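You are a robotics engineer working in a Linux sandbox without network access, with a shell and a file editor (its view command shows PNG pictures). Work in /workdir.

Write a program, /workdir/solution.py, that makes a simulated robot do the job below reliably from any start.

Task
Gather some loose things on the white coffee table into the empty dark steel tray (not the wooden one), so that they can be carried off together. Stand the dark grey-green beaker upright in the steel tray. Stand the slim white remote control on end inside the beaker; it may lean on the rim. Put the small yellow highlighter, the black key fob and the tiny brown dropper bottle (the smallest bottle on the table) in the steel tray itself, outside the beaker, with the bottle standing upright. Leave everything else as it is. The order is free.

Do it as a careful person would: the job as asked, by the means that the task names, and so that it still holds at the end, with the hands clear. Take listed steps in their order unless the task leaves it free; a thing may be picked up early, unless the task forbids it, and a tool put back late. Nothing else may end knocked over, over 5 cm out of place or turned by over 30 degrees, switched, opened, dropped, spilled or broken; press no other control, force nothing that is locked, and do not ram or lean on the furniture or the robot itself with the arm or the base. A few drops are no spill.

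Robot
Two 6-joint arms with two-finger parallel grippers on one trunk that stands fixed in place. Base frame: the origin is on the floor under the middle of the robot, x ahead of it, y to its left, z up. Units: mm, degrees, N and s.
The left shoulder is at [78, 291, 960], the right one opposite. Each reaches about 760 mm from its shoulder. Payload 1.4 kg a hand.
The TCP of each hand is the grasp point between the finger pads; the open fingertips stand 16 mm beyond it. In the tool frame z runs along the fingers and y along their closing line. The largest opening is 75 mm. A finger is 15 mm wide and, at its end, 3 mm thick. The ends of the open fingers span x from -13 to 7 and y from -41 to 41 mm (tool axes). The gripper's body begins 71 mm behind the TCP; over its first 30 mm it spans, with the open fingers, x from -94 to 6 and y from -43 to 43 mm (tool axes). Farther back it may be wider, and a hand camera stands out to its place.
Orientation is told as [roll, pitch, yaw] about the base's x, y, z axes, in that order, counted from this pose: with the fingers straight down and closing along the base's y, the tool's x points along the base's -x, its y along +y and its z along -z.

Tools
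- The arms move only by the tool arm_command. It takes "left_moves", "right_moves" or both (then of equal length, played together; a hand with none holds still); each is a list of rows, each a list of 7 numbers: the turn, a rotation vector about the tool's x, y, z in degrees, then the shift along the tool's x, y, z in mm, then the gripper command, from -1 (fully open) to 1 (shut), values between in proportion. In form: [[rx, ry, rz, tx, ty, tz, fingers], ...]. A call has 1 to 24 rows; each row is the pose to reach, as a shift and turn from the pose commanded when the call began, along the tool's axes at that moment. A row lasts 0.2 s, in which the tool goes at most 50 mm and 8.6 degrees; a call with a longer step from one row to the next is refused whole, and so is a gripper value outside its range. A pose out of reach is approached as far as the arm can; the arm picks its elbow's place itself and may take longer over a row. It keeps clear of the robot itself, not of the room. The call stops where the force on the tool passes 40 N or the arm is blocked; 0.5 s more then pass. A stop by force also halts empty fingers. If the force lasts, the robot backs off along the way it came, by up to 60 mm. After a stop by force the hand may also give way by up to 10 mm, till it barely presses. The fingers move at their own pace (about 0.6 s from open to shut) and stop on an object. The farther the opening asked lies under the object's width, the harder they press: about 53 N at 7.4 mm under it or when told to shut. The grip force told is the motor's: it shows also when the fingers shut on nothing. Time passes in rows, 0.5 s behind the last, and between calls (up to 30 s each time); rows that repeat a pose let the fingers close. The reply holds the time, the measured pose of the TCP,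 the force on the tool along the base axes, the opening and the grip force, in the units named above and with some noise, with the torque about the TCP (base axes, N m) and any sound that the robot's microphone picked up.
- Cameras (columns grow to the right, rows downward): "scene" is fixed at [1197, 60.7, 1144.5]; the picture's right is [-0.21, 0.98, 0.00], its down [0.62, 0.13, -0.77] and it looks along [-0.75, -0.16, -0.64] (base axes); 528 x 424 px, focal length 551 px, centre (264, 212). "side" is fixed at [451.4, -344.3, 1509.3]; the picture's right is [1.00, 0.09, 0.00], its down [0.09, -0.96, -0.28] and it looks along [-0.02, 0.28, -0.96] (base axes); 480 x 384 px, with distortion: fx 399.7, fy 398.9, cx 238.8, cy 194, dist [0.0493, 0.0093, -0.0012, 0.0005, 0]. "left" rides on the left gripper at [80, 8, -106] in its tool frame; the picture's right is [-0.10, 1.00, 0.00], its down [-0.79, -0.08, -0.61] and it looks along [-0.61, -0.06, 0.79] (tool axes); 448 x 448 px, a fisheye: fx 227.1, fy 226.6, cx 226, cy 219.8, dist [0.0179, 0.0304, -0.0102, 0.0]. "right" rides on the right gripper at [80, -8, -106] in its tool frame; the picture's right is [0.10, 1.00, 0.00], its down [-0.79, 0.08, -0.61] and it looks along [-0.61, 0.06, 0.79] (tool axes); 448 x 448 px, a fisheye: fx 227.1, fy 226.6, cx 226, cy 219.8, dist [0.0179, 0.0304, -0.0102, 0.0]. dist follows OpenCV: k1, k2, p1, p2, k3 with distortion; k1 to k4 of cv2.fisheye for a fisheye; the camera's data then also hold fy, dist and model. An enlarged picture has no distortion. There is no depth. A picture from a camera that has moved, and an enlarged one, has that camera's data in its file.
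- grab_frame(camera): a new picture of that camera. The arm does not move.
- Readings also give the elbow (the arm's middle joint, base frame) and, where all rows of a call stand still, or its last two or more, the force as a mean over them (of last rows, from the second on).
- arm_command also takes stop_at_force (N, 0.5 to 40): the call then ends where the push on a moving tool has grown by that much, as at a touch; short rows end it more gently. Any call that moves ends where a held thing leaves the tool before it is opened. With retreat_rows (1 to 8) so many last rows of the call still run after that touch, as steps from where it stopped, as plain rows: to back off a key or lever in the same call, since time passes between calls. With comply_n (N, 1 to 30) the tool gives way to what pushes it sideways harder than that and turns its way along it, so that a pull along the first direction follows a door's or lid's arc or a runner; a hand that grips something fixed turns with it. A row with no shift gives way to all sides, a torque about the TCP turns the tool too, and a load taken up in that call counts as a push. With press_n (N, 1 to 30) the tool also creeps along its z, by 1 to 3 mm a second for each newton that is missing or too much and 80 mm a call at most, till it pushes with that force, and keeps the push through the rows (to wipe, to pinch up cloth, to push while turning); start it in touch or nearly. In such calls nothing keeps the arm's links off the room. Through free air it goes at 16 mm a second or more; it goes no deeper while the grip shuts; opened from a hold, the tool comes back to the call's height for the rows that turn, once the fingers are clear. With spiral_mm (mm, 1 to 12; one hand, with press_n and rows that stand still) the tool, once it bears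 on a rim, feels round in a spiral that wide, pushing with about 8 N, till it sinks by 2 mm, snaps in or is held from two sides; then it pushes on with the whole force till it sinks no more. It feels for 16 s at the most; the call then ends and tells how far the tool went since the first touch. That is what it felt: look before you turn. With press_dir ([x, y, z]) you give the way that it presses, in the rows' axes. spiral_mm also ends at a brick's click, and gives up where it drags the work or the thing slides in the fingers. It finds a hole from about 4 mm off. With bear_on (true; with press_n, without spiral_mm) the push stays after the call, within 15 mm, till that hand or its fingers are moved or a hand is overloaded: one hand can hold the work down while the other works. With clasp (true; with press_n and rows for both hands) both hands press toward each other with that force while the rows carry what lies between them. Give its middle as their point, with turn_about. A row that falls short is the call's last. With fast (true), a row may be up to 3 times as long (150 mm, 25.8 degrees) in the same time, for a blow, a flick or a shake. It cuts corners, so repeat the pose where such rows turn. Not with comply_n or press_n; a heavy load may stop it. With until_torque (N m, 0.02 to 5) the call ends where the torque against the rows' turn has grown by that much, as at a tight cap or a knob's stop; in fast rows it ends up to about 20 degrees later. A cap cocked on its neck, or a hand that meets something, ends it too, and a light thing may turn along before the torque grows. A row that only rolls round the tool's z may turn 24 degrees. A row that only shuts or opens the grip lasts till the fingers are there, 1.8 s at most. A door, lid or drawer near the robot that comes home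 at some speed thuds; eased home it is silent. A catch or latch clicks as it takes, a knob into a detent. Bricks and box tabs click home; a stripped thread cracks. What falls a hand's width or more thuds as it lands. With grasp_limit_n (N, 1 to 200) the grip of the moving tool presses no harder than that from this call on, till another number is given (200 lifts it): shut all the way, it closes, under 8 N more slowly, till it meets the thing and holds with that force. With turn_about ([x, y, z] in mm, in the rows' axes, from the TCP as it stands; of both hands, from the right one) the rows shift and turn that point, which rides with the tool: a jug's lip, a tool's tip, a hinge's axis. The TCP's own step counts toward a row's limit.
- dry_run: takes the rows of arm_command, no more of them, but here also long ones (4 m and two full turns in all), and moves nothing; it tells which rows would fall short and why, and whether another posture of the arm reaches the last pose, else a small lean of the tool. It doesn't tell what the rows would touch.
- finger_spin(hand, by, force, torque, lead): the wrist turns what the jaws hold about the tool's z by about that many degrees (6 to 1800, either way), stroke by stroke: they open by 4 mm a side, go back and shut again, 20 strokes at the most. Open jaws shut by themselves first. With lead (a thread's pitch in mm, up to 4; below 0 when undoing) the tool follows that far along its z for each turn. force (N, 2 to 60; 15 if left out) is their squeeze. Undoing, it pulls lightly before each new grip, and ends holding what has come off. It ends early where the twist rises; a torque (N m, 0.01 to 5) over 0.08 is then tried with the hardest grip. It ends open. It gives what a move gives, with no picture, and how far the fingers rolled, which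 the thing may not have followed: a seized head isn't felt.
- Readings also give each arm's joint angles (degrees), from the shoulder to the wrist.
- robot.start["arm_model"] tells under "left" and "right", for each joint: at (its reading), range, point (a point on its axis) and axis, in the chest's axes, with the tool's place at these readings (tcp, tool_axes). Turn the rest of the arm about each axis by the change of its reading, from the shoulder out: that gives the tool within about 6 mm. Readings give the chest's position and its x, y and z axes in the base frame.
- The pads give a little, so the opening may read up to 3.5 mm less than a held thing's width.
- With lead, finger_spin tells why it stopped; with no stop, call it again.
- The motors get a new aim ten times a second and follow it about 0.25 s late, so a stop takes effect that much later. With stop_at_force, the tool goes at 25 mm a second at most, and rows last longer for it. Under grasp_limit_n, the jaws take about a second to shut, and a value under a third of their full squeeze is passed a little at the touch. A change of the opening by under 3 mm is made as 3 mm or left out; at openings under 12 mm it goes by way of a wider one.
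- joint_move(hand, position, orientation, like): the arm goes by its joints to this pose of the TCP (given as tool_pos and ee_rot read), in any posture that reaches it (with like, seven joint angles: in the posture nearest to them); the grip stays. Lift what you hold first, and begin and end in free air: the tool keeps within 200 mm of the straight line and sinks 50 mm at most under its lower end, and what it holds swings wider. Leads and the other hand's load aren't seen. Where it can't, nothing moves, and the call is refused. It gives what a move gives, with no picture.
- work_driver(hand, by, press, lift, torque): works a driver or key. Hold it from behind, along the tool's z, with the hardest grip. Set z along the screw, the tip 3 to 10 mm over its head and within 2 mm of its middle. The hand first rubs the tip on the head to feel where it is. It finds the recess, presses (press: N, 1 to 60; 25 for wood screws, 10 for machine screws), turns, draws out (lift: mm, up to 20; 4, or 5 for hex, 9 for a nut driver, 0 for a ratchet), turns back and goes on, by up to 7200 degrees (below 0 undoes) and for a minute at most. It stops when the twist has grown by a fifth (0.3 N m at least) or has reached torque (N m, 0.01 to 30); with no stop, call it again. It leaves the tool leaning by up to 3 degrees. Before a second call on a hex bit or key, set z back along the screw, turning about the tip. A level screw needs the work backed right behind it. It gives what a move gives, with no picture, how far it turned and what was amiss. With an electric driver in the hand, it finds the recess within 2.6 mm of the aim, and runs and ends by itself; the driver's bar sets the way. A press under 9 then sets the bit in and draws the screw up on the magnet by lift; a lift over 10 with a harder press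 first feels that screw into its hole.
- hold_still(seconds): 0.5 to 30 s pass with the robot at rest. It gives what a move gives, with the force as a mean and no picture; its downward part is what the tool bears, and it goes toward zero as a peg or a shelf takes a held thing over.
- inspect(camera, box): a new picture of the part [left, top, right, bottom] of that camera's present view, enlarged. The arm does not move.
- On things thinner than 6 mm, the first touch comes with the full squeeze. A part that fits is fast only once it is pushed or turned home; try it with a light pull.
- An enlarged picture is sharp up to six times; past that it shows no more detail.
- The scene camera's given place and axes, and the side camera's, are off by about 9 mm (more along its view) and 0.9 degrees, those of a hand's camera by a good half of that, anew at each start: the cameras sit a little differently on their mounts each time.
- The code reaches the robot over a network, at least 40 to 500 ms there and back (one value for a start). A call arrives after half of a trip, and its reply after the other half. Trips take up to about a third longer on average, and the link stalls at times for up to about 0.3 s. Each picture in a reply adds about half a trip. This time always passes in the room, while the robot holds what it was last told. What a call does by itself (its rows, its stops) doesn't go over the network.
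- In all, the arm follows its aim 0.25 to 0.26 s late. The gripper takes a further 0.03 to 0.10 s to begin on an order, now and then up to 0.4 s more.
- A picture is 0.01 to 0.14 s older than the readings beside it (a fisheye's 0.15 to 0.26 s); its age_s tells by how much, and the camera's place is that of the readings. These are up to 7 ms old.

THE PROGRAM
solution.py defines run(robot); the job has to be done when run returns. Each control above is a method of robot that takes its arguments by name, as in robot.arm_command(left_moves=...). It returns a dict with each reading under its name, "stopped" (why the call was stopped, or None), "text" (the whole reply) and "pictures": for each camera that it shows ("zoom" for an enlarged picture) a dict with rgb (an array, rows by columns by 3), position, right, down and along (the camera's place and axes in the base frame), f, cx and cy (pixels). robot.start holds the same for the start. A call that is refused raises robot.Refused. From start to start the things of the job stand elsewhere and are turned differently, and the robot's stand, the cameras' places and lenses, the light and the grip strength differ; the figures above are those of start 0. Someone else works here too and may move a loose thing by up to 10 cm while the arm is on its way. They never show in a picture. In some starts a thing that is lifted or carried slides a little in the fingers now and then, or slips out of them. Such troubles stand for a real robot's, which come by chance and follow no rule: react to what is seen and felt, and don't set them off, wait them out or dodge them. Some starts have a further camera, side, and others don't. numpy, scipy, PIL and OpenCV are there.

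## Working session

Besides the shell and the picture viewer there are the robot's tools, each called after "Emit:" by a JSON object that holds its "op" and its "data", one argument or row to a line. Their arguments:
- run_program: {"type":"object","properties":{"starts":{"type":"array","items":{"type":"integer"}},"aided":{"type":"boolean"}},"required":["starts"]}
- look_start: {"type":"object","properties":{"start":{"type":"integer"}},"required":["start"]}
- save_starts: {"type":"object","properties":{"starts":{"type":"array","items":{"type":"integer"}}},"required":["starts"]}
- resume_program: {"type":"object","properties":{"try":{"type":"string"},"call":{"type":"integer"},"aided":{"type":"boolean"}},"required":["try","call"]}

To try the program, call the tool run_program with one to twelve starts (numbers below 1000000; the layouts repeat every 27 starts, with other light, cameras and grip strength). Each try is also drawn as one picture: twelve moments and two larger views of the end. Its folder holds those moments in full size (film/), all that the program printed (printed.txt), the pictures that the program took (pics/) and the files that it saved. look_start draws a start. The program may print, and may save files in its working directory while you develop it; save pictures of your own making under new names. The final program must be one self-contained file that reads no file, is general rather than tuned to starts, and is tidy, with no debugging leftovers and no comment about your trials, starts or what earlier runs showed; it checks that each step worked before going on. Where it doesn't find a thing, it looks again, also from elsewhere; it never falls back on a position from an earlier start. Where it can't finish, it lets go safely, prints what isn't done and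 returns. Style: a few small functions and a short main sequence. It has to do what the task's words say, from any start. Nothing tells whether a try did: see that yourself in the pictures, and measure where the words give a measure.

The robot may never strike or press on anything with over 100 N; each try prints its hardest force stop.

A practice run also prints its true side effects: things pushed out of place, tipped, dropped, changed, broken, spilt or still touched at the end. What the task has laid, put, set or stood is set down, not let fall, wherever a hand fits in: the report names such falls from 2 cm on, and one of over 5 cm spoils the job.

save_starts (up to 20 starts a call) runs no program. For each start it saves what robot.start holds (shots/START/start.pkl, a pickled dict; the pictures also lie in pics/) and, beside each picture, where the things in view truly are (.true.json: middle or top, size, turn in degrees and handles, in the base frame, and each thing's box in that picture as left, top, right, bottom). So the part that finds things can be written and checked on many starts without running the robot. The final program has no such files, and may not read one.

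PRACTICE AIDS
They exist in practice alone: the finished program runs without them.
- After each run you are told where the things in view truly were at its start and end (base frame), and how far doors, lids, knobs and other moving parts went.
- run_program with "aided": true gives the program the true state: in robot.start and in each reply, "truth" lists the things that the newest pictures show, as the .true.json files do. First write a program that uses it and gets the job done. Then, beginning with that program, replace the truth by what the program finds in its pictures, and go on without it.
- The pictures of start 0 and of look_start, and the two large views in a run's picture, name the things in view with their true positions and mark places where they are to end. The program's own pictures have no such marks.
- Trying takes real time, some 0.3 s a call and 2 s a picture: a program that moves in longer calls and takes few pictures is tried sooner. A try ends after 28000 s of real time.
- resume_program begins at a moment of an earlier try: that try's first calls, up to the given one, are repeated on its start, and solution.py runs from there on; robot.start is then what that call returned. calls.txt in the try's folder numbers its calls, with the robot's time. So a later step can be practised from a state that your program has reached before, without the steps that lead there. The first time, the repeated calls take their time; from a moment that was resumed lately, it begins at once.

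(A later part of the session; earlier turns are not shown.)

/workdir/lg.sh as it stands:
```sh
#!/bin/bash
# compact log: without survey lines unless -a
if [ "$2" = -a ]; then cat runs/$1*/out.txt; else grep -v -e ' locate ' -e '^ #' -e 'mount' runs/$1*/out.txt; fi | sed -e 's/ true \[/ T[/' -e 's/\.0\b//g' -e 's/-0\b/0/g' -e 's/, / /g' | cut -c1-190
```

Emit:
{"op": "run_program", "data": {
  "starts": [234,227,212,216,217,224,226,228,229,232,233,237]
}}

```text
start 234: the program ran to its end; ended at 531 s after 407 calls; force stops 0; side effects: none; picture: runs/034_start234/film.png
truly, at the start (base frame, mm): dark green beaker middle [588.0, -259.0, 479.0], turned 170.0 degrees; steel tray top [547.0, 28.0, 427.0], turned 85.0 degrees; remote control middle [444.0, -325.0, 433.0], turned 11.0 degrees; tea cup top [588.0, -259.0, 430.0], turned 170.0 degrees; small highlighter middle [450.0, 284.0, 431.0], turned -12.0 degrees; key fob middle [568.0, 256.0, 432.0], turned -155.0 degrees; dropper bottle middle [380.0, 240.0, 459.0], turned -90.0 degrees; lid middle [380.0, 240.0, 488.0], turned -90.0 degrees; tall red tea tin lid middle [467.0, 435.0, 667.0], turned -92.0 degrees; tall red tea tin middle [467.0, 435.0, 569.0], turned -92.0 degrees; steel tray middle [547.0, 28.0, 449.0], turned 85.0 degrees; round red tea caddy lid middle [636.0, 424.0, 634.0], turned -90.0 degrees; orange tea tin lid middle [464.0, 529.0, 630.0], turned -92.0 degrees; round red tea caddy middle [636.0, 424.0, 548.0], turned -90.0 degrees; slim red tea caddy lid middle [589.0, 512.0, 614.0], turned -90.0 degrees; orange tea tin middle [464.0, 529.0, 548.0], turned -92.0 degrees
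truly, at the end (base frame, mm): dark green beaker middle [591.0, -13.0, 483.0], turned 162.0 degrees; steel tray top [547.0, 28.0, 427.0], turned 85.0 degrees; remote control middle [593.0, -12.0, 501.0], turned 0.0 degrees; tea cup top [591.0, -13.0, 434.0], turned 162.0 degrees; small highlighter middle [444.0, 26.0, 435.0], turned -25.0 degrees; key fob middle [454.0, -43.0, 436.0], turned 177.0 degrees; dropper bottle middle [500.0, 95.0, 463.0], turned -98.0 degrees; tall red tea tin lid middle [467.0, 435.0, 667.0], turned -92.0 degrees; orange tea tin lid middle [464.0, 529.0, 630.0], turned -92.0 degrees; tall red tea tin middle [467.0, 435.0, 569.0], turned -92.0 degrees; round red tea caddy lid middle [636.0, 424.0, 634.0], turned -90.0 degrees; slim red tea caddy lid middle [589.0, 512.0, 614.0], turned -90.0 degrees; orange tea tin middle [464.0, 529.0, 548.0], turned -92.0 degrees; lid middle [500.0, 95.0, 492.0], turned -98.0 degrees; round red tea caddy middle [636.0, 424.0, 548.0], turned -90.0 degrees; slim red tea caddy middle [589.0, 512.0, 537.0], turned -90.0 degrees
Everything is in the tray.

start 227: the program ran to its end; ended at 812 s after 611 calls; force stops 0; side effects: none; picture: runs/034_start227/film.png
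truly, at the start (base frame, mm): dark green beaker middle [667.0, -262.0, 479.0], turned -143.0 degrees; steel tray top [540.0, 10.0, 427.0], turned -90.0 degrees; remote control middle [422.0, -292.0, 433.0], turned -172.0 degrees; tea cup top [667.0, -262.0, 430.0], turned -143.0 degrees; small highlighter middle [439.0, 172.0, 431.0], turned 8.0 degrees; key fob middle [592.0, 233.0, 432.0], turned -149.0 degrees; dropper bottle middle [380.0, 240.0, 459.0], turned -90.0 degrees; lid middle [380.0, 240.0, 488.0], turned -90.0 degrees; tall red tea tin lid middle [467.0, 435.0, 667.0], turned -92.0 degrees; tall red tea tin middle [467.0, 435.0, 569.0], turned -92.0 degrees; round red tea caddy lid middle [636.0, 424.0, 634.0], turned -90.0 degrees; orange tea tin lid middle [464.0, 529.0, 630.0], turned -92.0 degrees; steel tray middle [540.0, 10.0, 449.0], turned -90.0 degrees; round red tea caddy middle [636.0, 424.0, 548.0], turned -90.0 degrees; orange tea tin middle [464.0, 529.0, 548.0], turned -92.0 degrees; slim red tea caddy lid middle [589.0, 511.0, 614.0], turned -90.0 degrees
truly, at the end (base frame, mm): dark green beaker middle [594.0, -4.0, 483.0], turned -130.0 degrees; steel tray top [533.0, 34.0, 427.0], turned -94.0 degrees; remote control middle [594.0, -5.0, 501.0], turned -154.0 degrees; tea cup top [594.0, -4.0, 434.0], turned -130.0 degrees; small highlighter middle [442.0, 177.0, 431.0], turned -3.0 degrees; key fob middle [427.0, 81.0, 436.0], turned -125.0 degrees; dropper bottle middle [518.0, 100.0, 463.0], turned -93.0 degrees; tall red tea tin lid middle [467.0, 435.0, 667.0], turned -92.0 degrees; round red tea caddy lid middle [636.0, 424.0, 634.0], turned -90.0 degrees; lid middle [518.0, 100.0, 492.0], turned -93.0 degrees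; tall red tea tin middle [467.0, 435.0, 569.0], turned -92.0 degrees; orange tea tin lid middle [464.0, 529.0, 630.0], turned -92.0 degrees; slim red tea caddy lid middle [589.0, 511.0, 614.0], turned -90.0 degrees; round red tea caddy middle [636.0, 424.0, 548.0], turned -90.0 degrees; steel tray middle [533.0, 34.0, 449.0], turned -94.0 degrees; orange tea tin middle [464.0, 529.0, 548.0], turned -92.0 degrees
the highlighter did not come to rest as it should
Not in place: highlighter

start 212: the program ran to its end; ended at 532 s after 461 calls; force stops 0; side effects: none; picture: runs/034_start212/film.png
truly, at the start (base frame, mm): dark green beaker middle [621.0, -264.0, 479.0], turned 116.0 degrees; steel tray top [540.0, -40.0, 427.0], turned -90.0 degrees; remote control middle [456.0, -370.0, 433.0], turned -179.0 degrees; tea cup top [621.0, -264.0, 430.0], turned 116.0 degrees; small highlighter middle [519.0, 154.0, 431.0], turned 72.0 degrees; key fob middle [612.0, 222.0, 432.0], turned 128.0 degrees; dropper bottle middle [380.0, 190.0, 459.0], turned -90.0 degrees; lid middle [380.0, 190.0, 488.0], turned -90.0 degrees; tall red tea tin lid middle [467.0, 385.0, 667.0], turned -92.0 degrees; tall red tea tin middle [467.0, 385.0, 569.0], turned -92.0 degrees; steel tray middle [540.0, -40.0, 449.0], turned -90.0 degrees; round red tea caddy lid middle [636.0, 374.0, 634.0], turned -90.0 degrees; orange tea tin lid middle [464.0, 479.0, 630.0], turned -92.0 degrees; round red tea caddy middle [636.0, 374.0, 548.0], turned -90.0 degrees; slim red tea caddy lid middle [589.0, 462.0, 614.0], turned -90.0 degrees; orange tea tin middle [464.0, 479.0, 548.0], turned -92.0 degrees
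truly, at the end (base frame, mm): dark green beaker middle [593.0, -63.0, 483.0], turned 155.0 degrees; steel tray top [540.0, -40.0, 427.0], turned -90.0 degrees; remote control middle [591.0, -64.0, 501.0], turned 24.0 degrees; tea cup top [593.0, -63.0, 434.0], turned 155.0 degrees; small highlighter middle [420.0, -44.0, 435.0], turned 104.0 degrees; key fob middle [433.0, 19.0, 436.0], turned 159.0 degrees; dropper bottle middle [506.0, 25.0, 463.0], turned -91.0 degrees; tall red tea tin lid middle [467.0, 385.0, 667.0], turned -92.0 degrees; orange tea tin lid middle [464.0, 479.0, 630.0], turned -92.0 degrees; tall red tea tin middle [467.0, 385.0, 569.0], turned -92.0 degrees; round red tea caddy lid middle [636.0, 374.0, 634.0], turned -90.0 degrees; slim red tea caddy lid middle [589.0, 462.0, 614.0], turned -90.0 degrees; lid middle [506.0, 25.0, 492.0], turned -91.0 degrees; orange tea tin middle [464.0, 479.0, 548.0], turned -92.0 degrees; steel tray middle [540.0, -40.0, 449.0], turned -90.0 degrees; round red tea caddy middle [636.0, 374.0, 548.0], turned -90.0 degrees
Everything is in the tray.

start 216: the program ran to its end; ended at 654 s after 480 calls; force stops 0; side effects: none; picture: runs/034_start216/film.png
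truly, at the start (base frame, mm): dark green beaker middle [598.0, -347.0, 479.0], turned -148.0 degrees; steel tray top [590.0, -90.0, 427.0], turned -90.0 degrees; remote control middle [457.0, -352.0, 433.0], turned -118.0 degrees; tea cup top [598.0, -347.0, 430.0], turned -148.0 degrees; small highlighter middle [440.0, 208.0, 431.0], turned -33.0 degrees; key fob middle [632.0, 144.0, 432.0], turned 42.0 degrees; dropper bottle middle [430.0, 140.0, 459.0], turned -90.0 degrees; lid middle [430.0, 140.0, 488.0], turned -90.0 degrees; tall red tea tin lid middle [517.0, 335.0, 667.0], turned -92.0 degrees; tall red tea tin middle [517.0, 335.0, 569.0], turned -92.0 degrees; steel tray middle [590.0, -90.0, 449.0], turned -90.0 degrees; orange tea tin lid middle [514.0, 429.0, 630.0], turned -92.0 degrees; round red tea caddy lid middle [686.0, 324.0, 634.0], turned -90.0 degrees; orange tea tin middle [514.0, 429.0, 548.0], turned -92.0 degrees; round red tea caddy middle [686.0, 324.0, 548.0], turned -90.0 degrees; slim red tea caddy lid middle [639.0, 411.0, 614.0], turned -90.0 degrees
truly, at the end (base frame, mm): dark green beaker middle [633.0, -129.0, 483.0], turned -165.0 degrees; steel tray top [590.0, -90.0, 427.0], turned -90.0 degrees; remote control middle [639.0, -129.0, 501.0], turned -15.0 degrees; tea cup top [633.0, -129.0, 434.0], turned -165.0 degrees; small highlighter middle [478.0, -39.0, 435.0], turned -38.0 degrees; key fob middle [543.0, -36.0, 436.0], turned -39.0 degrees; dropper bottle middle [489.0, -150.0, 463.0], turned -99.0 degrees; tall red tea tin lid middle [517.0, 335.0, 667.0], turned -92.0 degrees; orange tea tin lid middle [514.0, 429.0, 630.0], turned -92.0 degrees; lid middle [489.0, -150.0, 492.0], turned -99.0 degrees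; tall red tea tin middle [517.0, 335.0, 569.0], turned -92.0 degrees; round red tea caddy lid middle [686.0, 324.0, 634.0], turned -90.0 degrees; orange tea tin middle [514.0, 429.0, 548.0], turned -92.0 degrees; slim red tea caddy lid middle [639.0, 411.0, 614.0], turned -90.0 degrees; steel tray middle [590.0, -90.0, 449.0], turned -90.0 degrees; round red tea caddy middle [686.0, 324.0, 548.0], turned -90.0 degrees
Everything is in the tray.

start 217: the program ran to its end; ended at 534 s after 365 calls; force stops 0; side effects: none; picture: runs/034_start217/film.png
truly, at the start (base frame, mm): dark green beaker middle [557.0, -343.0, 479.0], turned 148.0 degrees; steel tray top [537.0, -86.0, 427.0], turned 93.0 degrees; remote control middle [365.0, -309.0, 433.0], turned 140.0 degrees; tea cup top [557.0, -343.0, 430.0], turned 148.0 degrees; small highlighter middle [566.0, 172.0, 431.0], turned -50.0 degrees; key fob middle [579.0, 258.0, 432.0], turned 11.0 degrees; dropper bottle middle [330.0, 190.0, 459.0], turned -90.0 degrees; lid middle [330.0, 190.0, 488.0], turned -90.0 degrees; tall red tea tin lid middle [417.0, 385.0, 667.0], turned -92.0 degrees; tall red tea tin middle [417.0, 385.0, 569.0], turned -92.0 degrees; steel tray middle [537.0, -86.0, 449.0], turned 93.0 degrees; round red tea caddy lid middle [586.0, 374.0, 634.0], turned -90.0 degrees; round red tea caddy middle [586.0, 374.0, 548.0], turned -90.0 degrees; orange tea tin lid middle [414.0, 479.0, 630.0], turned -92.0 degrees; slim red tea caddy lid middle [539.0, 461.0, 614.0], turned -90.0 degrees; orange tea tin middle [414.0, 479.0, 548.0], turned -92.0 degrees
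truly, at the end (base frame, mm): dark green beaker middle [580.0, -117.0, 483.0], turned -146.0 degrees; steel tray top [537.0, -86.0, 427.0], turned 93.0 degrees; remote control middle [576.0, -113.0, 501.0], turned -41.0 degrees; tea cup top [580.0, -117.0, 434.0], turned -146.0 degrees; small highlighter middle [423.0, -7.0, 435.0], turned 19.0 degrees; key fob middle [459.0, -88.0, 436.0], turned -18.0 degrees; dropper bottle middle [485.0, -18.0, 463.0], turned -122.0 degrees; tall red tea tin lid middle [417.0, 385.0, 667.0], turned -92.0 degrees; round red tea caddy lid middle [586.0, 374.0, 634.0], turned -90.0 degrees; orange tea tin lid middle [414.0, 479.0, 630.0], turned -92.0 degrees; tall red tea tin middle [417.0, 385.0, 569.0], turned -92.0 degrees; slim red tea caddy lid middle [539.0, 461.0, 614.0], turned -90.0 degrees; lid middle [485.0, -18.0, 492.0], turned -122.0 degrees; round red tea caddy middle [586.0, 374.0, 548.0], turned -90.0 degrees; orange tea tin middle [414.0, 479.0, 548.0], turned -92.0 degrees; steel tray middle [537.0, -86.0, 449.0], turned 93.0 degrees
Everything is in the tray.

start 224: the program ran to its end; ended at 716 s after 499 calls; force stops 0; side effects: none; picture: runs/034_start224/film.png
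truly, at the start (base frame, mm): dark green beaker middle [531.0, -340.0, 479.0], turned -107.0 degrees; steel tray top [596.0, -60.0, 427.0], turned -89.0 degrees; remote control middle [394.0, -374.0, 433.0], turned 23.0 degrees; tea cup top [531.0, -340.0, 430.0], turned -107.0 degrees; small highlighter middle [541.0, 236.0, 431.0], turned 41.0 degrees; key fob middle [456.0, 135.0, 432.0], turned 180.0 degrees; dropper bottle middle [380.0, 190.0, 459.0], turned -90.0 degrees; lid middle [380.0, 190.0, 488.0], turned -90.0 degrees; tall red tea tin lid middle [467.0, 385.0, 667.0], turned -92.0 degrees; steel tray middle [596.0, -60.0, 449.0], turned -89.0 degrees; tall red tea tin middle [467.0, 385.0, 569.0], turned -92.0 degrees; round red tea caddy lid middle [636.0, 374.0, 634.0], turned -90.0 degrees; round red tea caddy middle [636.0, 374.0, 548.0], turned -90.0 degrees; orange tea tin lid middle [464.0, 479.0, 630.0], turned -92.0 degrees; orange tea tin middle [464.0, 479.0, 548.0], turned -92.0 degrees; slim red tea caddy lid middle [589.0, 461.0, 614.0], turned -90.0 degrees
truly, at the end (base frame, mm): dark green beaker middle [604.0, -96.0, 483.0], turned -126.0 degrees; steel tray top [596.0, -60.0, 427.0], turned -89.0 degrees; remote control middle [607.0, -96.0, 501.0], turned -19.0 degrees; tea cup top [604.0, -96.0, 434.0], turned -126.0 degrees; small highlighter middle [477.0, -52.0, 435.0], turned -38.0 degrees; key fob middle [498.0, -11.0, 436.0], turned 140.0 degrees; dropper bottle middle [480.0, -126.0, 463.0], turned -144.0 degrees; tall red tea tin lid middle [467.0, 385.0, 667.0], turned -92.0 degrees; lid middle [480.0, -126.0, 492.0], turned -144.0 degrees; orange tea tin lid middle [464.0, 479.0, 630.0], turned -92.0 degrees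; tall red tea tin middle [467.0, 385.0, 569.0], turned -92.0 degrees; round red tea caddy lid middle [636.0, 374.0, 634.0], turned -90.0 degrees; slim red tea caddy lid middle [589.0, 461.0, 614.0], turned -90.0 degrees; orange tea tin middle [464.0, 479.0, 548.0], turned -92.0 degrees; steel tray middle [596.0, -60.0, 449.0], turned -89.0 degrees; round red tea caddy middle [636.0, 374.0, 548.0], turned -90.0 degrees
Everything is in the tray.

start 226: the program ran to its end; ended at 687 s after 533 calls; force stops 0; side effects: none; picture: runs/034_start226/film.png
truly, at the start (base frame, mm): dark green beaker middle [543.0, -451.0, 479.0], turned 116.0 degrees; steel tray top [608.0, -119.0, 427.0], turned 92.0 degrees; remote control middle [429.0, -389.0, 433.0], turned 100.0 degrees; tea cup top [543.0, -451.0, 430.0], turned 116.0 degrees; small highlighter middle [463.0, 97.0, 431.0], turned -62.0 degrees; key fob middle [618.0, 161.0, 432.0], turned 169.0 degrees; dropper bottle middle [380.0, 140.0, 459.0], turned -90.0 degrees; lid middle [380.0, 140.0, 488.0], turned -90.0 degrees; tall red tea tin lid middle [467.0, 335.0, 667.0], turned -92.0 degrees; tall red tea tin middle [467.0, 335.0, 569.0], turned -92.0 degrees; steel tray middle [608.0, -119.0, 449.0], turned 92.0 degrees; round red tea caddy lid middle [636.0, 324.0, 634.0], turned -90.0 degrees; orange tea tin lid middle [464.0, 429.0, 630.0], turned -92.0 degrees; round red tea caddy middle [636.0, 324.0, 548.0], turned -90.0 degrees; orange tea tin middle [464.0, 429.0, 548.0], turned -92.0 degrees
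truly, at the end (base frame, mm): dark green beaker middle [603.0, -113.0, 483.0], turned 151.0 degrees; steel tray top [608.0, -119.0, 427.0], turned 92.0 degrees; remote control middle [605.0, -114.0, 501.0], turned -26.0 degrees; tea cup top [603.0, -113.0, 434.0], turned 151.0 degrees; small highlighter middle [594.0, -171.0, 435.0], turned 3.0 degrees; key fob middle [504.0, -69.0, 436.0], turned 144.0 degrees; dropper bottle middle [502.0, -179.0, 463.0], turned -87.0 degrees; tall red tea tin lid middle [467.0, 335.0, 667.0], turned -92.0 degrees; orange tea tin lid middle [464.0, 429.0, 630.0], turned -92.0 degrees; tall red tea tin middle [467.0, 335.0, 569.0], turned -92.0 degrees; lid middle [502.0, -179.0, 492.0], turned -87.0 degrees; round red tea caddy lid middle [636.0, 324.0, 634.0], turned -90.0 degrees; slim red tea caddy lid middle [589.0, 411.0, 614.0], turned -90.0 degrees; orange tea tin middle [464.0, 429.0, 548.0], turned -92.0 degrees; round red tea caddy middle [636.0, 324.0, 548.0], turned -90.0 degrees; steel tray middle [608.0, -119.0, 449.0], turned 92.0 degrees
Everything is in the tray.

start 228: the program ran to its end; ended at 654 s after 561 calls; force stops 0; side effects: none; picture: runs/034_start228/film.png
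truly, at the start (base frame, mm): dark green beaker middle [552.0, -378.0, 479.0], turned -114.0 degrees; steel tray top [589.0, -57.0, 427.0], turned 85.0 degrees; remote control middle [476.0, -260.0, 433.0], turned -10.0 degrees; tea cup top [552.0, -378.0, 430.0], turned -114.0 degrees; small highlighter middle [519.0, 212.0, 431.0], turned -70.0 degrees; key fob middle [609.0, 154.0, 432.0], turned 170.0 degrees; dropper bottle middle [430.0, 190.0, 459.0], turned -90.0 degrees; lid middle [430.0, 190.0, 488.0], turned -90.0 degrees; tall red tea tin lid middle [517.0, 385.0, 667.0], turned -92.0 degrees; tall red tea tin middle [517.0, 385.0, 569.0], turned -92.0 degrees; steel tray middle [589.0, -57.0, 449.0], turned 85.0 degrees; round red tea caddy lid middle [686.0, 374.0, 634.0], turned -90.0 degrees; orange tea tin lid middle [514.0, 479.0, 630.0], turned -92.0 degrees; round red tea caddy middle [686.0, 374.0, 548.0], turned -90.0 degrees; orange tea tin middle [514.0, 479.0, 548.0], turned -92.0 degrees; slim red tea caddy lid middle [639.0, 462.0, 614.0], turned -90.0 degrees
truly, at the end (base frame, mm): dark green beaker middle [626.0, -105.0, 483.0], turned -164.0 degrees; steel tray top [589.0, -57.0, 427.0], turned 84.0 degrees; remote control middle [629.0, -100.0, 501.0], turned 51.0 degrees; tea cup top [626.0, -105.0, 434.0], turned -164.0 degrees; small highlighter middle [462.0, -58.0, 435.0], turned -85.0 degrees; key fob middle [503.0, 14.0, 436.0], turned 154.0 degrees; dropper bottle middle [524.0, -106.0, 463.0], turned -111.0 degrees; tall red tea tin lid middle [517.0, 385.0, 667.0], turned -92.0 degrees; orange tea tin lid middle [514.0, 479.0, 630.0], turned -92.0 degrees; lid middle [524.0, -106.0, 492.0], turned -111.0 degrees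; tall red tea tin middle [517.0, 385.0, 569.0], turned -92.0 degrees; round red tea caddy lid middle [686.0, 374.0, 634.0], turned -90.0 degrees; orange tea tin middle [514.0, 479.0, 548.0], turned -92.0 degrees; slim red tea caddy lid middle [639.0, 462.0, 614.0], turned -90.0 degrees; steel tray middle [589.0, -57.0, 449.0], turned 84.0 degrees; round red tea caddy middle [686.0, 374.0, 548.0], turned -90.0 degrees
the remote is not where it was
Everything is in the tray.

start 229: the program ran to its end; ended at 498 s after 437 calls; force stops 0; side effects: none; picture: runs/034_start229/film.png
truly, at the start (base frame, mm): dark green beaker middle [660.0, -266.0, 479.0], turned -57.0 degrees; steel tray top [540.0, -40.0, 427.0], turned -90.0 degrees; remote control middle [421.0, -314.0, 433.0], turned 56.0 degrees; tea cup top [660.0, -266.0, 430.0], turned -57.0 degrees; small highlighter middle [623.0, 184.0, 431.0], turned -64.0 degrees; key fob middle [475.0, 242.0, 432.0], turned 14.0 degrees; dropper bottle middle [380.0, 190.0, 459.0], turned -90.0 degrees; lid middle [380.0, 190.0, 488.0], turned -90.0 degrees; tall red tea tin lid middle [467.0, 385.0, 667.0], turned -92.0 degrees; tall red tea tin middle [467.0, 385.0, 569.0], turned -92.0 degrees; steel tray middle [540.0, -40.0, 449.0], turned -90.0 degrees; round red tea caddy lid middle [636.0, 374.0, 634.0], turned -90.0 degrees; round red tea caddy middle [636.0, 374.0, 548.0], turned -90.0 degrees; orange tea tin lid middle [464.0, 479.0, 630.0], turned -92.0 degrees; slim red tea caddy lid middle [589.0, 462.0, 614.0], turned -90.0 degrees; orange tea tin middle [464.0, 479.0, 548.0], turned -92.0 degrees
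truly, at the end (base frame, mm): dark green beaker middle [614.0, -68.0, 483.0], turned -51.0 degrees; steel tray top [540.0, -40.0, 427.0], turned -90.0 degrees; remote control middle [619.0, -67.0, 501.0], turned -173.0 degrees; tea cup top [614.0, -68.0, 434.0], turned -51.0 degrees; small highlighter middle [428.0, -105.0, 435.0], turned -20.0 degrees; key fob middle [428.0, -10.0, 436.0], turned -78.0 degrees; dropper bottle middle [516.0, 22.0, 463.0], turned -91.0 degrees; tall red tea tin lid middle [467.0, 385.0, 667.0], turned -92.0 degrees; orange tea tin lid middle [464.0, 479.0, 630.0], turned -92.0 degrees; tall red tea tin middle [467.0, 385.0, 569.0], turned -92.0 degrees; round red tea caddy lid middle [636.0, 374.0, 634.0], turned -90.0 degrees; slim red tea caddy lid middle [589.0, 462.0, 614.0], turned -90.0 degrees; orange tea tin middle [464.0, 479.0, 548.0], turned -92.0 degrees; lid middle [516.0, 22.0, 492.0], turned -91.0 degrees; round red tea caddy middle [636.0, 374.0, 548.0], turned -90.0 degrees; steel tray middle [540.0, -40.0, 449.0], turned -90.0 degrees
Everything is in the tray.

start 232: the program ran to its end; ended at 678 s after 552 calls; force stops 0; side effects: none; picture: runs/034_start232/film.png
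truly, at the start (base frame, mm): dark green beaker middle [616.0, -445.0, 479.0], turned 47.0 degrees; steel tray top [583.0, -44.0, 427.0], turned 90.0 degrees; remote control middle [464.0, -394.0, 433.0], turned 18.0 degrees; tea cup top [616.0, -445.0, 430.0], turned 47.0 degrees; small highlighter middle [475.0, 164.0, 431.0], turned -65.0 degrees; key fob middle [590.0, 204.0, 432.0], turned 162.0 degrees; dropper bottle middle [380.0, 140.0, 459.0], turned -90.0 degrees; tall red tea tin lid middle [467.0, 335.0, 667.0], turned -92.0 degrees; lid middle [380.0, 140.0, 488.0], turned -90.0 degrees; tall red tea tin middle [467.0, 335.0, 569.0], turned -92.0 degrees; orange tea tin lid middle [464.0, 429.0, 630.0], turned -92.0 degrees; round red tea caddy lid middle [636.0, 324.0, 634.0], turned -90.0 degrees; slim red tea caddy lid middle [589.0, 411.0, 614.0], turned -90.0 degrees; orange tea tin middle [464.0, 429.0, 548.0], turned -92.0 degrees; round red tea caddy middle [636.0, 324.0, 548.0], turned -90.0 degrees; steel tray middle [583.0, -44.0, 449.0], turned 90.0 degrees
truly, at the end (base frame, mm): dark green beaker middle [604.0, -76.0, 483.0], turned 90.0 degrees; steel tray top [583.0, -45.0, 427.0], turned 90.0 degrees; remote control middle [609.0, -76.0, 501.0], turned -4.0 degrees; tea cup top [604.0, -76.0, 434.0], turned 90.0 degrees; small highlighter middle [465.0, 1.0, 435.0], turned -79.0 degrees; key fob middle [524.0, 6.0, 436.0], turned 118.0 degrees; dropper bottle middle [468.0, -101.0, 463.0], turned -124.0 degrees; tall red tea tin lid middle [467.0, 335.0, 667.0], turned -92.0 degrees; orange tea tin lid middle [464.0, 429.0, 630.0], turned -92.0 degrees; tall red tea tin middle [467.0, 335.0, 569.0], turned -92.0 degrees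; round red tea caddy lid middle [636.0, 324.0, 634.0], turned -90.0 degrees; slim red tea caddy lid middle [589.0, 411.0, 614.0], turned -90.0 degrees; lid middle [468.0, -101.0, 492.0], turned -124.0 degrees; orange tea tin middle [464.0, 429.0, 548.0], turned -92.0 degrees; slim red tea caddy middle [589.0, 411.0, 537.0], turned -90.0 degrees; round red tea caddy middle [636.0, 324.0, 548.0], turned -90.0 degrees
truly, parts that move: coffee table drawer slides from 0 (shut) to 320 (open) mm: 0 at the start, 0 to 0 on the way, 0 at the end
Everything is in the tray.

start 233: the program ran to its end; ended at 557 s after 466 calls; force stops 0; side effects: none; picture: runs/034_start233/film.png
truly, at the start (base frame, mm): dark green beaker middle [658.0, -367.0, 479.0], turned 168.0 degrees; steel tray top [590.0, -90.0, 427.0], turned -90.0 degrees; remote control middle [499.0, -353.0, 433.0], turned -87.0 degrees; tea cup top [658.0, -367.0, 430.0], turned 168.0 degrees; small highlighter middle [473.0, 206.0, 431.0], turned 52.0 degrees; key fob middle [617.0, 119.0, 432.0], turned 157.0 degrees; dropper bottle middle [430.0, 140.0, 459.0], turned -90.0 degrees; lid middle [430.0, 140.0, 488.0], turned -90.0 degrees; tall red tea tin lid middle [517.0, 335.0, 667.0], turned -92.0 degrees; tall red tea tin middle [517.0, 335.0, 569.0], turned -92.0 degrees; steel tray middle [590.0, -90.0, 449.0], turned -90.0 degrees; orange tea tin lid middle [514.0, 429.0, 630.0], turned -92.0 degrees; orange tea tin middle [514.0, 429.0, 548.0], turned -92.0 degrees
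truly, at the end (base frame, mm): dark green beaker middle [644.0, -123.0, 483.0], turned -158.0 degrees; steel tray top [592.0, -89.0, 427.0], turned -90.0 degrees; remote control middle [644.0, -127.0, 501.0], turned 99.0 degrees; tea cup top [644.0, -123.0, 434.0], turned -158.0 degrees; small highlighter middle [478.0, -37.0, 435.0], turned -41.0 degrees; key fob middle [457.0, -62.0, 436.0], turned 142.0 degrees; dropper bottle middle [473.0, -148.0, 463.0], turned -95.0 degrees; tall red tea tin lid middle [517.0, 335.0, 667.0], turned -92.0 degrees; orange tea tin lid middle [514.0, 429.0, 630.0], turned -92.0 degrees; lid middle [473.0, -148.0, 492.0], turned -95.0 degrees; tall red tea tin middle [517.0, 335.0, 569.0], turned -92.0 degrees; round red tea caddy lid middle [686.0, 324.0, 634.0], turned -90.0 degrees; orange tea tin middle [514.0, 429.0, 548.0], turned -92.0 degrees; slim red tea caddy lid middle [639.0, 411.0, 614.0], turned -90.0 degrees; steel tray middle [592.0, -89.0, 449.0], turned -90.0 degrees; round red tea caddy middle [686.0, 324.0, 548.0], turned -90.0 degrees
Everything is in the tray.

start 237: the program ran to its end; ended at 466 s after 419 calls; force stops 0; side effects: none; picture: runs/034_start237/film.png
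truly, at the start (base frame, mm): dark green beaker middle [552.0, -312.0, 479.0], turned -56.0 degrees; steel tray top [530.0, -27.0, 427.0], turned 91.0 degrees; remote control middle [407.0, -364.0, 433.0], turned 95.0 degrees; tea cup top [552.0, -312.0, 430.0], turned -56.0 degrees; small highlighter middle [538.0, 258.0, 431.0], turned 168.0 degrees; key fob middle [576.0, 159.0, 432.0], turned -177.0 degrees; dropper bottle middle [380.0, 190.0, 459.0], turned -90.0 degrees; lid middle [380.0, 190.0, 488.0], turned -90.0 degrees; tall red tea tin lid middle [467.0, 385.0, 667.0], turned -92.0 degrees; tall red tea tin middle [467.0, 385.0, 569.0], turned -92.0 degrees; orange tea tin lid middle [464.0, 479.0, 630.0], turned -92.0 degrees; round red tea caddy lid middle [636.0, 374.0, 634.0], turned -90.0 degrees; steel tray middle [530.0, -27.0, 449.0], turned 91.0 degrees; orange tea tin middle [464.0, 479.0, 548.0], turned -92.0 degrees; round red tea caddy middle [636.0, 374.0, 548.0], turned -90.0 degrees; slim red tea caddy lid middle [589.0, 462.0, 614.0], turned -90.0 degrees
truly, at the end (base frame, mm): dark green beaker middle [574.0, -58.0, 483.0], turned 1.0 degrees; steel tray top [530.0, -27.0, 427.0], turned 91.0 degrees; remote control middle [576.0, -56.0, 501.0], turned 54.0 degrees; tea cup top [574.0, -58.0, 434.0], turned 1.0 degrees; small highlighter middle [407.0, -26.0, 435.0], turned 103.0 degrees; key fob middle [423.0, 49.0, 436.0], turned 159.0 degrees; dropper bottle middle [506.0, 42.0, 463.0], turned -147.0 degrees; tall red tea tin lid middle [467.0, 385.0, 667.0], turned -92.0 degrees; orange tea tin lid middle [464.0, 479.0, 630.0], turned -92.0 degrees; tall red tea tin middle [467.0, 385.0, 569.0], turned -92.0 degrees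; round red tea caddy lid middle [636.0, 374.0, 634.0], turned -90.0 degrees; slim red tea caddy lid middle [589.0, 462.0, 614.0], turned -90.0 degrees; orange tea tin middle [464.0, 479.0, 548.0], turned -92.0 degrees; lid middle [506.0, 42.0, 492.0], turned -147.0 degrees; steel tray middle [530.0, -27.0, 449.0], turned 91.0 degrees; round red tea caddy middle [636.0, 374.0, 548.0], turned -90.0 degrees
Everything is in the tray.
```

```bash
cd /workdir; ./lg.sh 034_start227 -a | head -120
```

```text
right mount [7.4 2.6 1.1]
left mount [-1.8 5.2 5.1]
 #0 c16 tray 0.60 [557 14 476 -1 -2 -3]
    right afar 0.48 [537 7 473 0 0 1] bias [0.2 19.9 0.7] [1 2.1 3.5] 
  #1 c19 locate remo 0.70 [423 -295 427 -3 -3 -172] d[0.9 -1.3 -6.5 2.9 3.1 0.8] 
  #2 c21 locate fob 0.19 [406 117 474 15 0 0] d[5.5 -26 41.6 15 0.4 0.5] 
  #3 c23 locate fob 0.27 [414 108 487 16 6 3] d[-20.8 -34.3 54.9 16.3 5.8 4.7] 
  #4 c25 locate high 0.25 [324 -294 429 -3 -9 -91] d[0.6 -8.2 -2 -8.7 3.2 0.7] 
  #5 c27 locate high 0.26 [326 -243 464 5 8 87] d[1.6 4.5 33.5 -7.7 5 0.9] 
 #6 c37 tray 0.62 [552 -3 479 -2 -2 1]
    left afar 0.46 [537 7 473 0 0 1] bias [2.1 0 -2.9] [1.8 2.1 0.3] 
  #7 c40 locate fob 0.74 [596 239 435 -1 -1 -148] d[-1 0.6 2.2 0.4 1.9 0.5] 
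  #8 c42 locate high 0.64 [431 170 438 -8 -1 8] d[-1.2 0.3 7.4 -7.8 -1.8 0.7] 
  #9 c44 locate bott 0.54 [372 237 461 1 2 0] d[-1 0.4 0.9 0.6 2 0] 
 #10 c55 tray 0.54 [533 17 470 2 -1 0]
    right afar 0.48 [537 6 473 0 0 1] bias [-7.4 18.9 -6.1] [-1.1 2.9 3.5] 
 #11 c66 tray 0.59 [530 0 475 0 0 0]
    left afar 0.47 [536 7 473 0 0 1] bias [-4 -4.5 0.7] [2.1 2.2 0] 
 #12 c78 tray 0.59 [541 -6 475 -2 1 1]
    right afar 0.47 [536 7 473 0 0 1] bias [2 17.6 2.9] [0.9 1.9 3.7] 
  #13 c81 locate beak 0.79 [670 -264 470 1 -1 0] d[7.7 0 -9.4 0.9 -1.2 0] 
c86 t371 PLAN left bottle tray_places cost 6 from [367 239 462 0 -25 -15] to [525 73 466 0 -25 -14]
  #14 c94 approach bott 0.62 [387 241 453 2 3 0] d[15.2 2.9 -7.6 1.7 3 0.2] 
  c106 lower [367 239 462 0 -25 -15] off [1 0.2 -1.7] free slack 23 -50/4 -22/3 -3/5 -2/4 -3/1 -2/3 -3/3
  #15 c110 check_load bott 0.51 [361 239 502 2 2 0] in[4 0 -4 7 24 16]>[5 0 6 8 25 17] op 26.2 
   replan cost 2 hand [509 72 457 -1 -27 -14] thing [511 71 464 0 0 0] bias [3.6 -3.1 -4.5]
  #16 afar 0.34 [537 7 473 0 0 0]
  #17 c124 check_load bott 0.50 [509 72 522 -1 0 0] in[5 -1 6 8 25 17]>[5 -1 6 7 25 17] op 26.2 
   replan cost 3 hand [509 73 457 0 -26 -14] thing [511 71 464 0 0 1] bias [3.6 -3.1 -4.5]
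  c139 lower [509 73 457 0 -26 -14] off [4.9 -3.2 7.1] touch slack 12 -4/5 -2/4 -4/4 -4/5 -2/6 0/7 0/7 1/-5
  #18 c144 confirm bott 0.62 [515 69 470 0 1 1] d[4.3 -2.2 5.1 0 1.2 0.1] 
c144 t529 PLAN left highlighter nearer_places cost 18 from [424 139 472 -27 -28 36] to [424 179 472 -27 -28 36]
  #19 c153 approach high 0.37 [432 177 438 -2 -3 -3] d[0.3 6.7 7.4 -1.1 -3.5 -10.9] 
  c168 lower [424 144 472 -27 -28 37] off [1 0.7 0.5] touch slack 21 -23/1 -3/3 -4/3 -4/3 -2/3 0/4 0/7 0/-1
  #20 touch [424 143 471 -27 -29 38]
   slid [433 210 431 0 0 -3] 0/-1 43/-4
  #21 c174 confirm high 0.14 [450 177 393 2 -11 -1] d[17.8 -33.3 -37.7 1.2 -11 2.2] 
>> the highlighter did not come to rest as it should
   recover at [419 186 586 -27 -28 37] opening 74.9
 #22 c181 tray 0.61 [529 27 467 0 0 -3]
    left afar 0.44 [530 30 473 0 0 -3] bias [2.7 -1.2 -2.7] [1.8 2.2 0] 
  #23 c184 locate fob 0.74 [595 239 434 -1 -2 -148] d[-1.6 0.1 1.4 0.1 1.9 0] 
  #24 c186 locate high 0.30 [406 198 412 -2 0 -4] d[2.5 1 -18.9 -1.8 0.4 0.5] 
  #25 c188 locate bott 0.53 [519 95 466 -4 -12 1] d[3.8 26.2 1.5 -3.4 -11.6 0] 
 #26 c198 tray 0.59 [528 37 472 1 0 -3]
    right afar 0.47 [530 30 473 0 0 -3] bias [0.1 21.7 0.6] [0.4 1.9 3.7] 
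  #27 c201 locate high 0.27 [326 -228 415 2 3 88] d[0.6 -1.6 -16.2 -3.4 1.8 0.9] 
  #28 c203 locate high 0.31 [325 -307 420 0 9 88] d[0.7 0.2 -10.9 -8.9 0.5 -1.2] 
  #29 c205 locate high 0.30 [325 -277 431 2 7 88] d[0.8 -7.7 0.1 -7 2.3 0] 
 #30 c217 tray 0.57 [524 26 475 -1 0 -3]
    left afar 0.45 [530 30 473 0 0 -3] bias [-2.1 -1.2 0.7] [2.5 2 0.2] 
  #31 c220 locate high 0.41 [316 68 425 -3 -4 87] d[2.8 0.6 -6.1 4 -3.8 2.6] 
  #32 c222 locate high 0.38 [314 26 426 6 0 -93] d[3.8 0.4 -5.2 0.5 -5.7 -1.4] 
 #33 c232 tray 0.56 [527 37 471 1 0 -3]
    right afar 0.46 [530 30 473 0 0 -3] bias [-5.6 21.1 -3.5] [-1 2.5 3.7] 
  #34 c235 locate high 0.34 [319 -188 439 6 -7 -91] d[-2.9 13.9 8.4 -7.4 -6 0.8] 
 #35 c245 tray 0.59 [538 38 466 1 0 -3]
    left afar 0.44 [530 30 473 0 0 -3] bias [3.2 1.4 -5.2] [1.6 2.4 0.1] 
 #36 c256 tray 0.58 [533 17 473 -1 0 -3]
    right afar 0.46 [530 30 473 0 0 -3] bias [0.8 15.1 0.2] [0.1 2.2 3.7] 
c261 t895 PLAN left fob tray_places cost 15 from [581 232 446 -10 -35 37] to [418 67 450 -10 -35 63]
  #37 c268 approach fob 0.62 [600 237 441 0 1 -149] d[4.5 -3.1 8.4 0.4 -1.1 0.4] 
  c288 lower [581 232 446 -10 -35 37] off [1.3 0.5 1.2] touch slack 7 -4/6 -2/6 -4/6 -2/7 -1/8 -1/5 -1/12 1/-1
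   replan cost 1 hand [418 67 450 -10 -35 63] thing [428 80 437 0 0 -123] bias [5.4 0.2 -1]
  #38 afar 0.37 [530 30 473 0 0 -3]
   replan cost 1 hand [418 67 450 -10 -35 63] thing [428 80 437 0 0 -123] bias [5.4 0.2 -1]
  c318 lower [418 67 450 -10 -35 63] off [1.5 -1.3 4.3] touch slack 16 -3/5 -3/4 -2/6 -4/5 0/7 0/8 0/10 1/-1
  #39 c323 confirm fob 0.67 [421 79 442 -1 -3 -125] d[-6.2 -1.5 5.7 -1.7 2.3 -1.8] 
c328 t1082 PLAN right beaker tray_places cost 6 from [633 -238 525 -6 -35 49] to [547 6 529 -6 -35 65]
  #40 c335 approach beak 0.64 [670 -272 480 1 -1 0] d[6.3 -10.1 0.7 0.9 0.6 0] 
  c349 lower [634 -237 525 -7 -40 49] off [0.4 0.5 -1] free slack 9 -11/6 -14/-2 -3/1 -22/6 -3/7 -4/5 -2/7 -4/6
  #41 c353 check_load beak 0.47 [637 -263 494 -1 2 2] in[-28 -35 -40 -28 30 -55]>[-28 -34 -37 -28 30 -51] op 5.8 
   replan cost 1 hand [550 17 527 -4 -40 65] thing [584 2 483 0 0 19] bias [2.3 10.1 0.2]
  #42 afar 0.39 [529 30 473 0 0 -3]
  #43 c365 check_load beak 0.42 [582 2 541 0 0 15] in[-27 -34 -37 -28 30 -51]>[-27 -34 -37 -29 28 -55] op 5.8 
   replan cost 1 hand [551 19 527 -4 -39 62] thing [584 2 483 0 0 12] bias [2.3 10.1 0.2]
  c380 lower [551 19 527 -4 -39 62] off [3.4 2.8 4.7] touch slack 8 -4/8 -3/5 -3/6 -2/4 -2/5 -1/8 1/-3 0/-5
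  #44 c385 confirm beak 0.73 [587 7 487 3 0 12] d[3 4.6 4.1 2.7 0.4 0] 
c385 t1263 PLAN right remote handy_places cost 18 from [420 -294 441 0 0 8] to [392 -246 441 0 0 -80]
  #45 c392 approach remo 0.63 [419 -302 428 -1 -2 -171] d[-3.6 -8.4 -5.1 0.6 2.2 1.2] 
  c404 lower [420 -294 441 0 0 9] off [0.8 0.2 2.7] touch slack 16 -13/4 -22/7 -4/5 -3/4 -3/4 0/7 0/9 0/-1
  #46 c408 check_load remo 0.52 [411 -295 464 1 -3 -172] in[2 0 -7 0 0 180]>[2 0 -11 1 -2 180] op 41.3 
   replan cost 3 hand [394 -258 443 1 -2 100] thing [394 -256 432 0 0 -80] bias [1.1 7.3 -1.5]
  #47 afar 0.40 [529 30 473 0 0 -3]
  #48 c414 check_load remo 0.52 [393 -255 492 0 1 -80] in[1 0 -11 1 -2 180]>[2 0 -12 0 -1 180] op 41.3 
   replan cost 1 hand [394 -257 444 0 -1 100] thing [393 -255 432 0 0 -80] bias [1.1 7.3 -1.5]
  c431 lower [394 -257 444 0 -1 100] off [3.3 -1.2 -1.9] touch slack 21 -2/4 -4/-1 -3/3 -3/3 0/3 -1/6 -1/10 0/0
  #49 c436 confirm remo 0.67 [392 -260 432 2 -3 -80] d[0.6 -5.2 -1 -2.5 -2.7 0] 
c436 t1432 PLAN right remote in_beaker cost 4 from [384 -211 442 0 15 100] to [579 2 552 0 -75 30]
  #50 c442 approach remo 0.74 [389 -255 430 3 -1 -80] d[-3 5.5 -4 0.4 -2.7 0.5] 
  c455 lower [383 -211 442 0 15 100] off [2.9 1.6 11.1] touch slack 16 -8/4 -7/4 0/6 -20/6 -2/5 0/8 0/14 -1/1
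  #51 c459 check_load remo 0.75 [381 -268 462 3 -2 -81] in[-46 -1 -21 0 15 -180]>[-45 1 -33 4 13 179] op 41.5 
   replan cost 0 hand [571 -9 553 -5 -77 49] thing [587 7 501 -3 90 -141] bias [-1.9 12.8 -5.5]
  #52 c465 check_load remo 0.51 [562 -113 629 14 89 -124] in[-45 1 -33 4 13 179]>[-46 1 -33 2 12 179] op 41.3 
  #53 c467 insert beak 0.29 [587 -2 502 4 -2 12] d[0 -8.1 19.1 4.5 -1 0] 
   replan cost 0 hand [570 -9 553 -4 -78 46] thing [587 7 502 -178 90 50] bias [-1.9 4.6 13.6]
  #54 c474 check_load remo 0.49 [612 -66 631 180 90 40] in[-46 1 -33 2 12 179]>[-46 1 -33 2 13 179] op 41.3 
  #55 c476 insert beak 0.64 [583 7 484 3 1 12] d[-3.3 0.8 0.6 3.1 1.2 0] 
   replan cost 0 hand [570 -9 553 -3 -77 45] thing [587 7 502 -179 90 46] bias [-5.2 5.4 14.2]
  c496 lower [570 -9 633 -3 -77 45] off [0.4 0.3 -1.3] free slack 12 -3/4 -3/4 -3/2 -3/4 -3/4 -4/0 -1/3 -4/3
  c510 lower [570 -9 553 -3 -77 45] off [0.4 1.1 -1.2] touch slack 12 -3/5 -3/5 -2/8 -4/4 -2/6 0/5 0/4 1/-9
 #56 c522 tray 0.52 [533 45 459 0 0 -3]
    right afar 0.39 [529 30 473 0 0 -3] bias [-2.5 18.6 -1] [0.2 2.4 3.7] 
  #57 c525 locate beak 0.57 [592 -7 482 1 -1 12] d[5.7 -13.3 -1.4 0.9 0.5 0] 
  #58 c527 remote end 0.59 
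  #59 c529 locate fob 0.71 [428 83 444 2 -1 -125] d[7.2 3.9 7.2 -2.3 -1.2 0.1] 
  #60 c531 locate high 0.32 [323 -317 451 1 13 88] d[1 -1.6 20.1 -13.2 1.7 1] 
  #61 c533 locate high 0.30 [324 -273 479 1 10 88] d[0.8 -1.9 48.1 -9.8 1.1 -1.1] 
  #62 c535 locate high 0.32 [325 -240 440 0 3 88] d[0.6 -11 8.7 -2.6 0.1 1.3] 
  #63 c537 locate bott 0.56 [516 99 456 -2 3 0] d[-3 3.7 -8.9 -1.5 3 0.1] 
 #64 c547 tray 0.52 [526 30 470 0 0 -3]
    left afar 0.38 [529 30 473 0 0 -3] bias [2.9 1.5 -4.7] [2.1 2.3 0.1] 
  #65 c550 locate high 0.34 [702 -92 433 3 -8 -58] d[-1.8 1.2 1.5 -4.9 -6.5 -2.1] 
  #66 c552 locate high 0.31 [405 196 416 2 1 -5] d[8.9 0.4 -15.1 2.5 1.2 -2.1] 
 #67 c562 tray 0.48 [525 40 471 1 0 -3]
    right afar 0.39 [529 30 473 0 0 -3] bias [-6.8 24.7 -3.6] [0.7 2.5 3.6] 
  #68 c565 locate high 0.37 [318 -192 439 1 10 87] d[-2.7 0.4 7.9 -9.8 1 -4] 
 #69 c579 tray 0.50 [523 26 478 0 0 -4]
    left afar 0.39 [529 30 473 0 0 -3] bias [0.1 -1.6 1.1] [2.1 1.9 0.4] 
  #70 c582 locate high 0.38 [313 28 431 4 1 -92] d[3.1 0.8 0.3 1.4 -3.9 0.6] 
```

```bash
cd /workdir && cat sh.py; python sh.py 034_start227 8 19 20 21 24 22
```

```text
# sh.py RUN i j k ... : shows logged looks with their fits
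from dv import *
ims=[]
for a in sys.argv[1:]:
    if not a.isdigit(): L=pickle.load(open(glob.glob(f'runs/{a}*')[0]+'/log.pkl','rb')); continue
    e=L[int(a)]; pic=Picture(*e['pic']); im=(bright(pic.rgb)*(.7+.3*pic.seen[...,None])).astype(np.uint8); m=MODEL[e.get('name','tray')]
    if 'pose' in e and 'name' in e: overlay(pic,m,e['pose'],im,(0,255,0))
    overlay(pic,m,e['fit'],im); im=cv2.resize(im[::-1,::-1],(400,400),interpolation=cv2.INTER_AREA); cv2.putText(im,f"{a} {e['score']:.2f}",(2,14),0,.5,(255,255,0),1); ims.append(im)
mont(ims,min(len(ims),4 if len(ims)>6 else 3),'v/a.jpg')Traceback (most recent call last):
  File "/workdir/sh.py", line 8, in <module>
    overlay(pic,m,e['fit'],im); im=cv2.resize(im[::-1,::-1],(400,400),interpolation=cv2.INTER_AREA); cv2.putText(im,f"{a} {e['score']:.2f}",(2,14),0,.5,(255,255,0),1); ims.append(im)
                  ~^^^^^^^
KeyError: 'fit'
```

View /workdir/v/a.jpg

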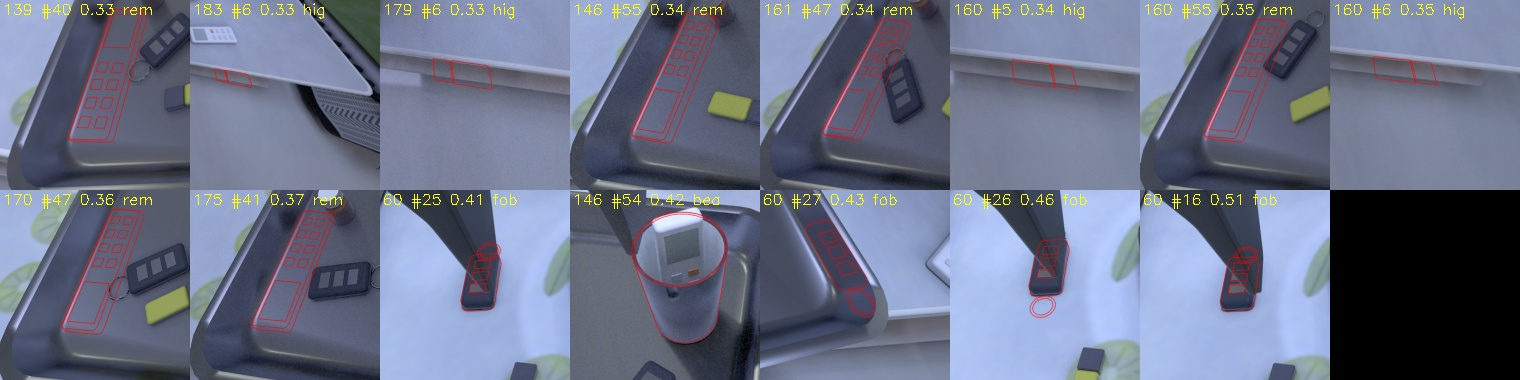

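```bash
cd /workdir && sed -i "s/    overlay(pic,m,e\['fit'\],im); im=/    if 'fit' in e: overlay(pic,m,e['fit'],im)\n    im=/; s/{e\['score'\]:.2f}/{e.get('score',0):.2f}/" sh.py && python sh.py 034_start227 8 19 20 21 24 22
```

```text
(no output)
```

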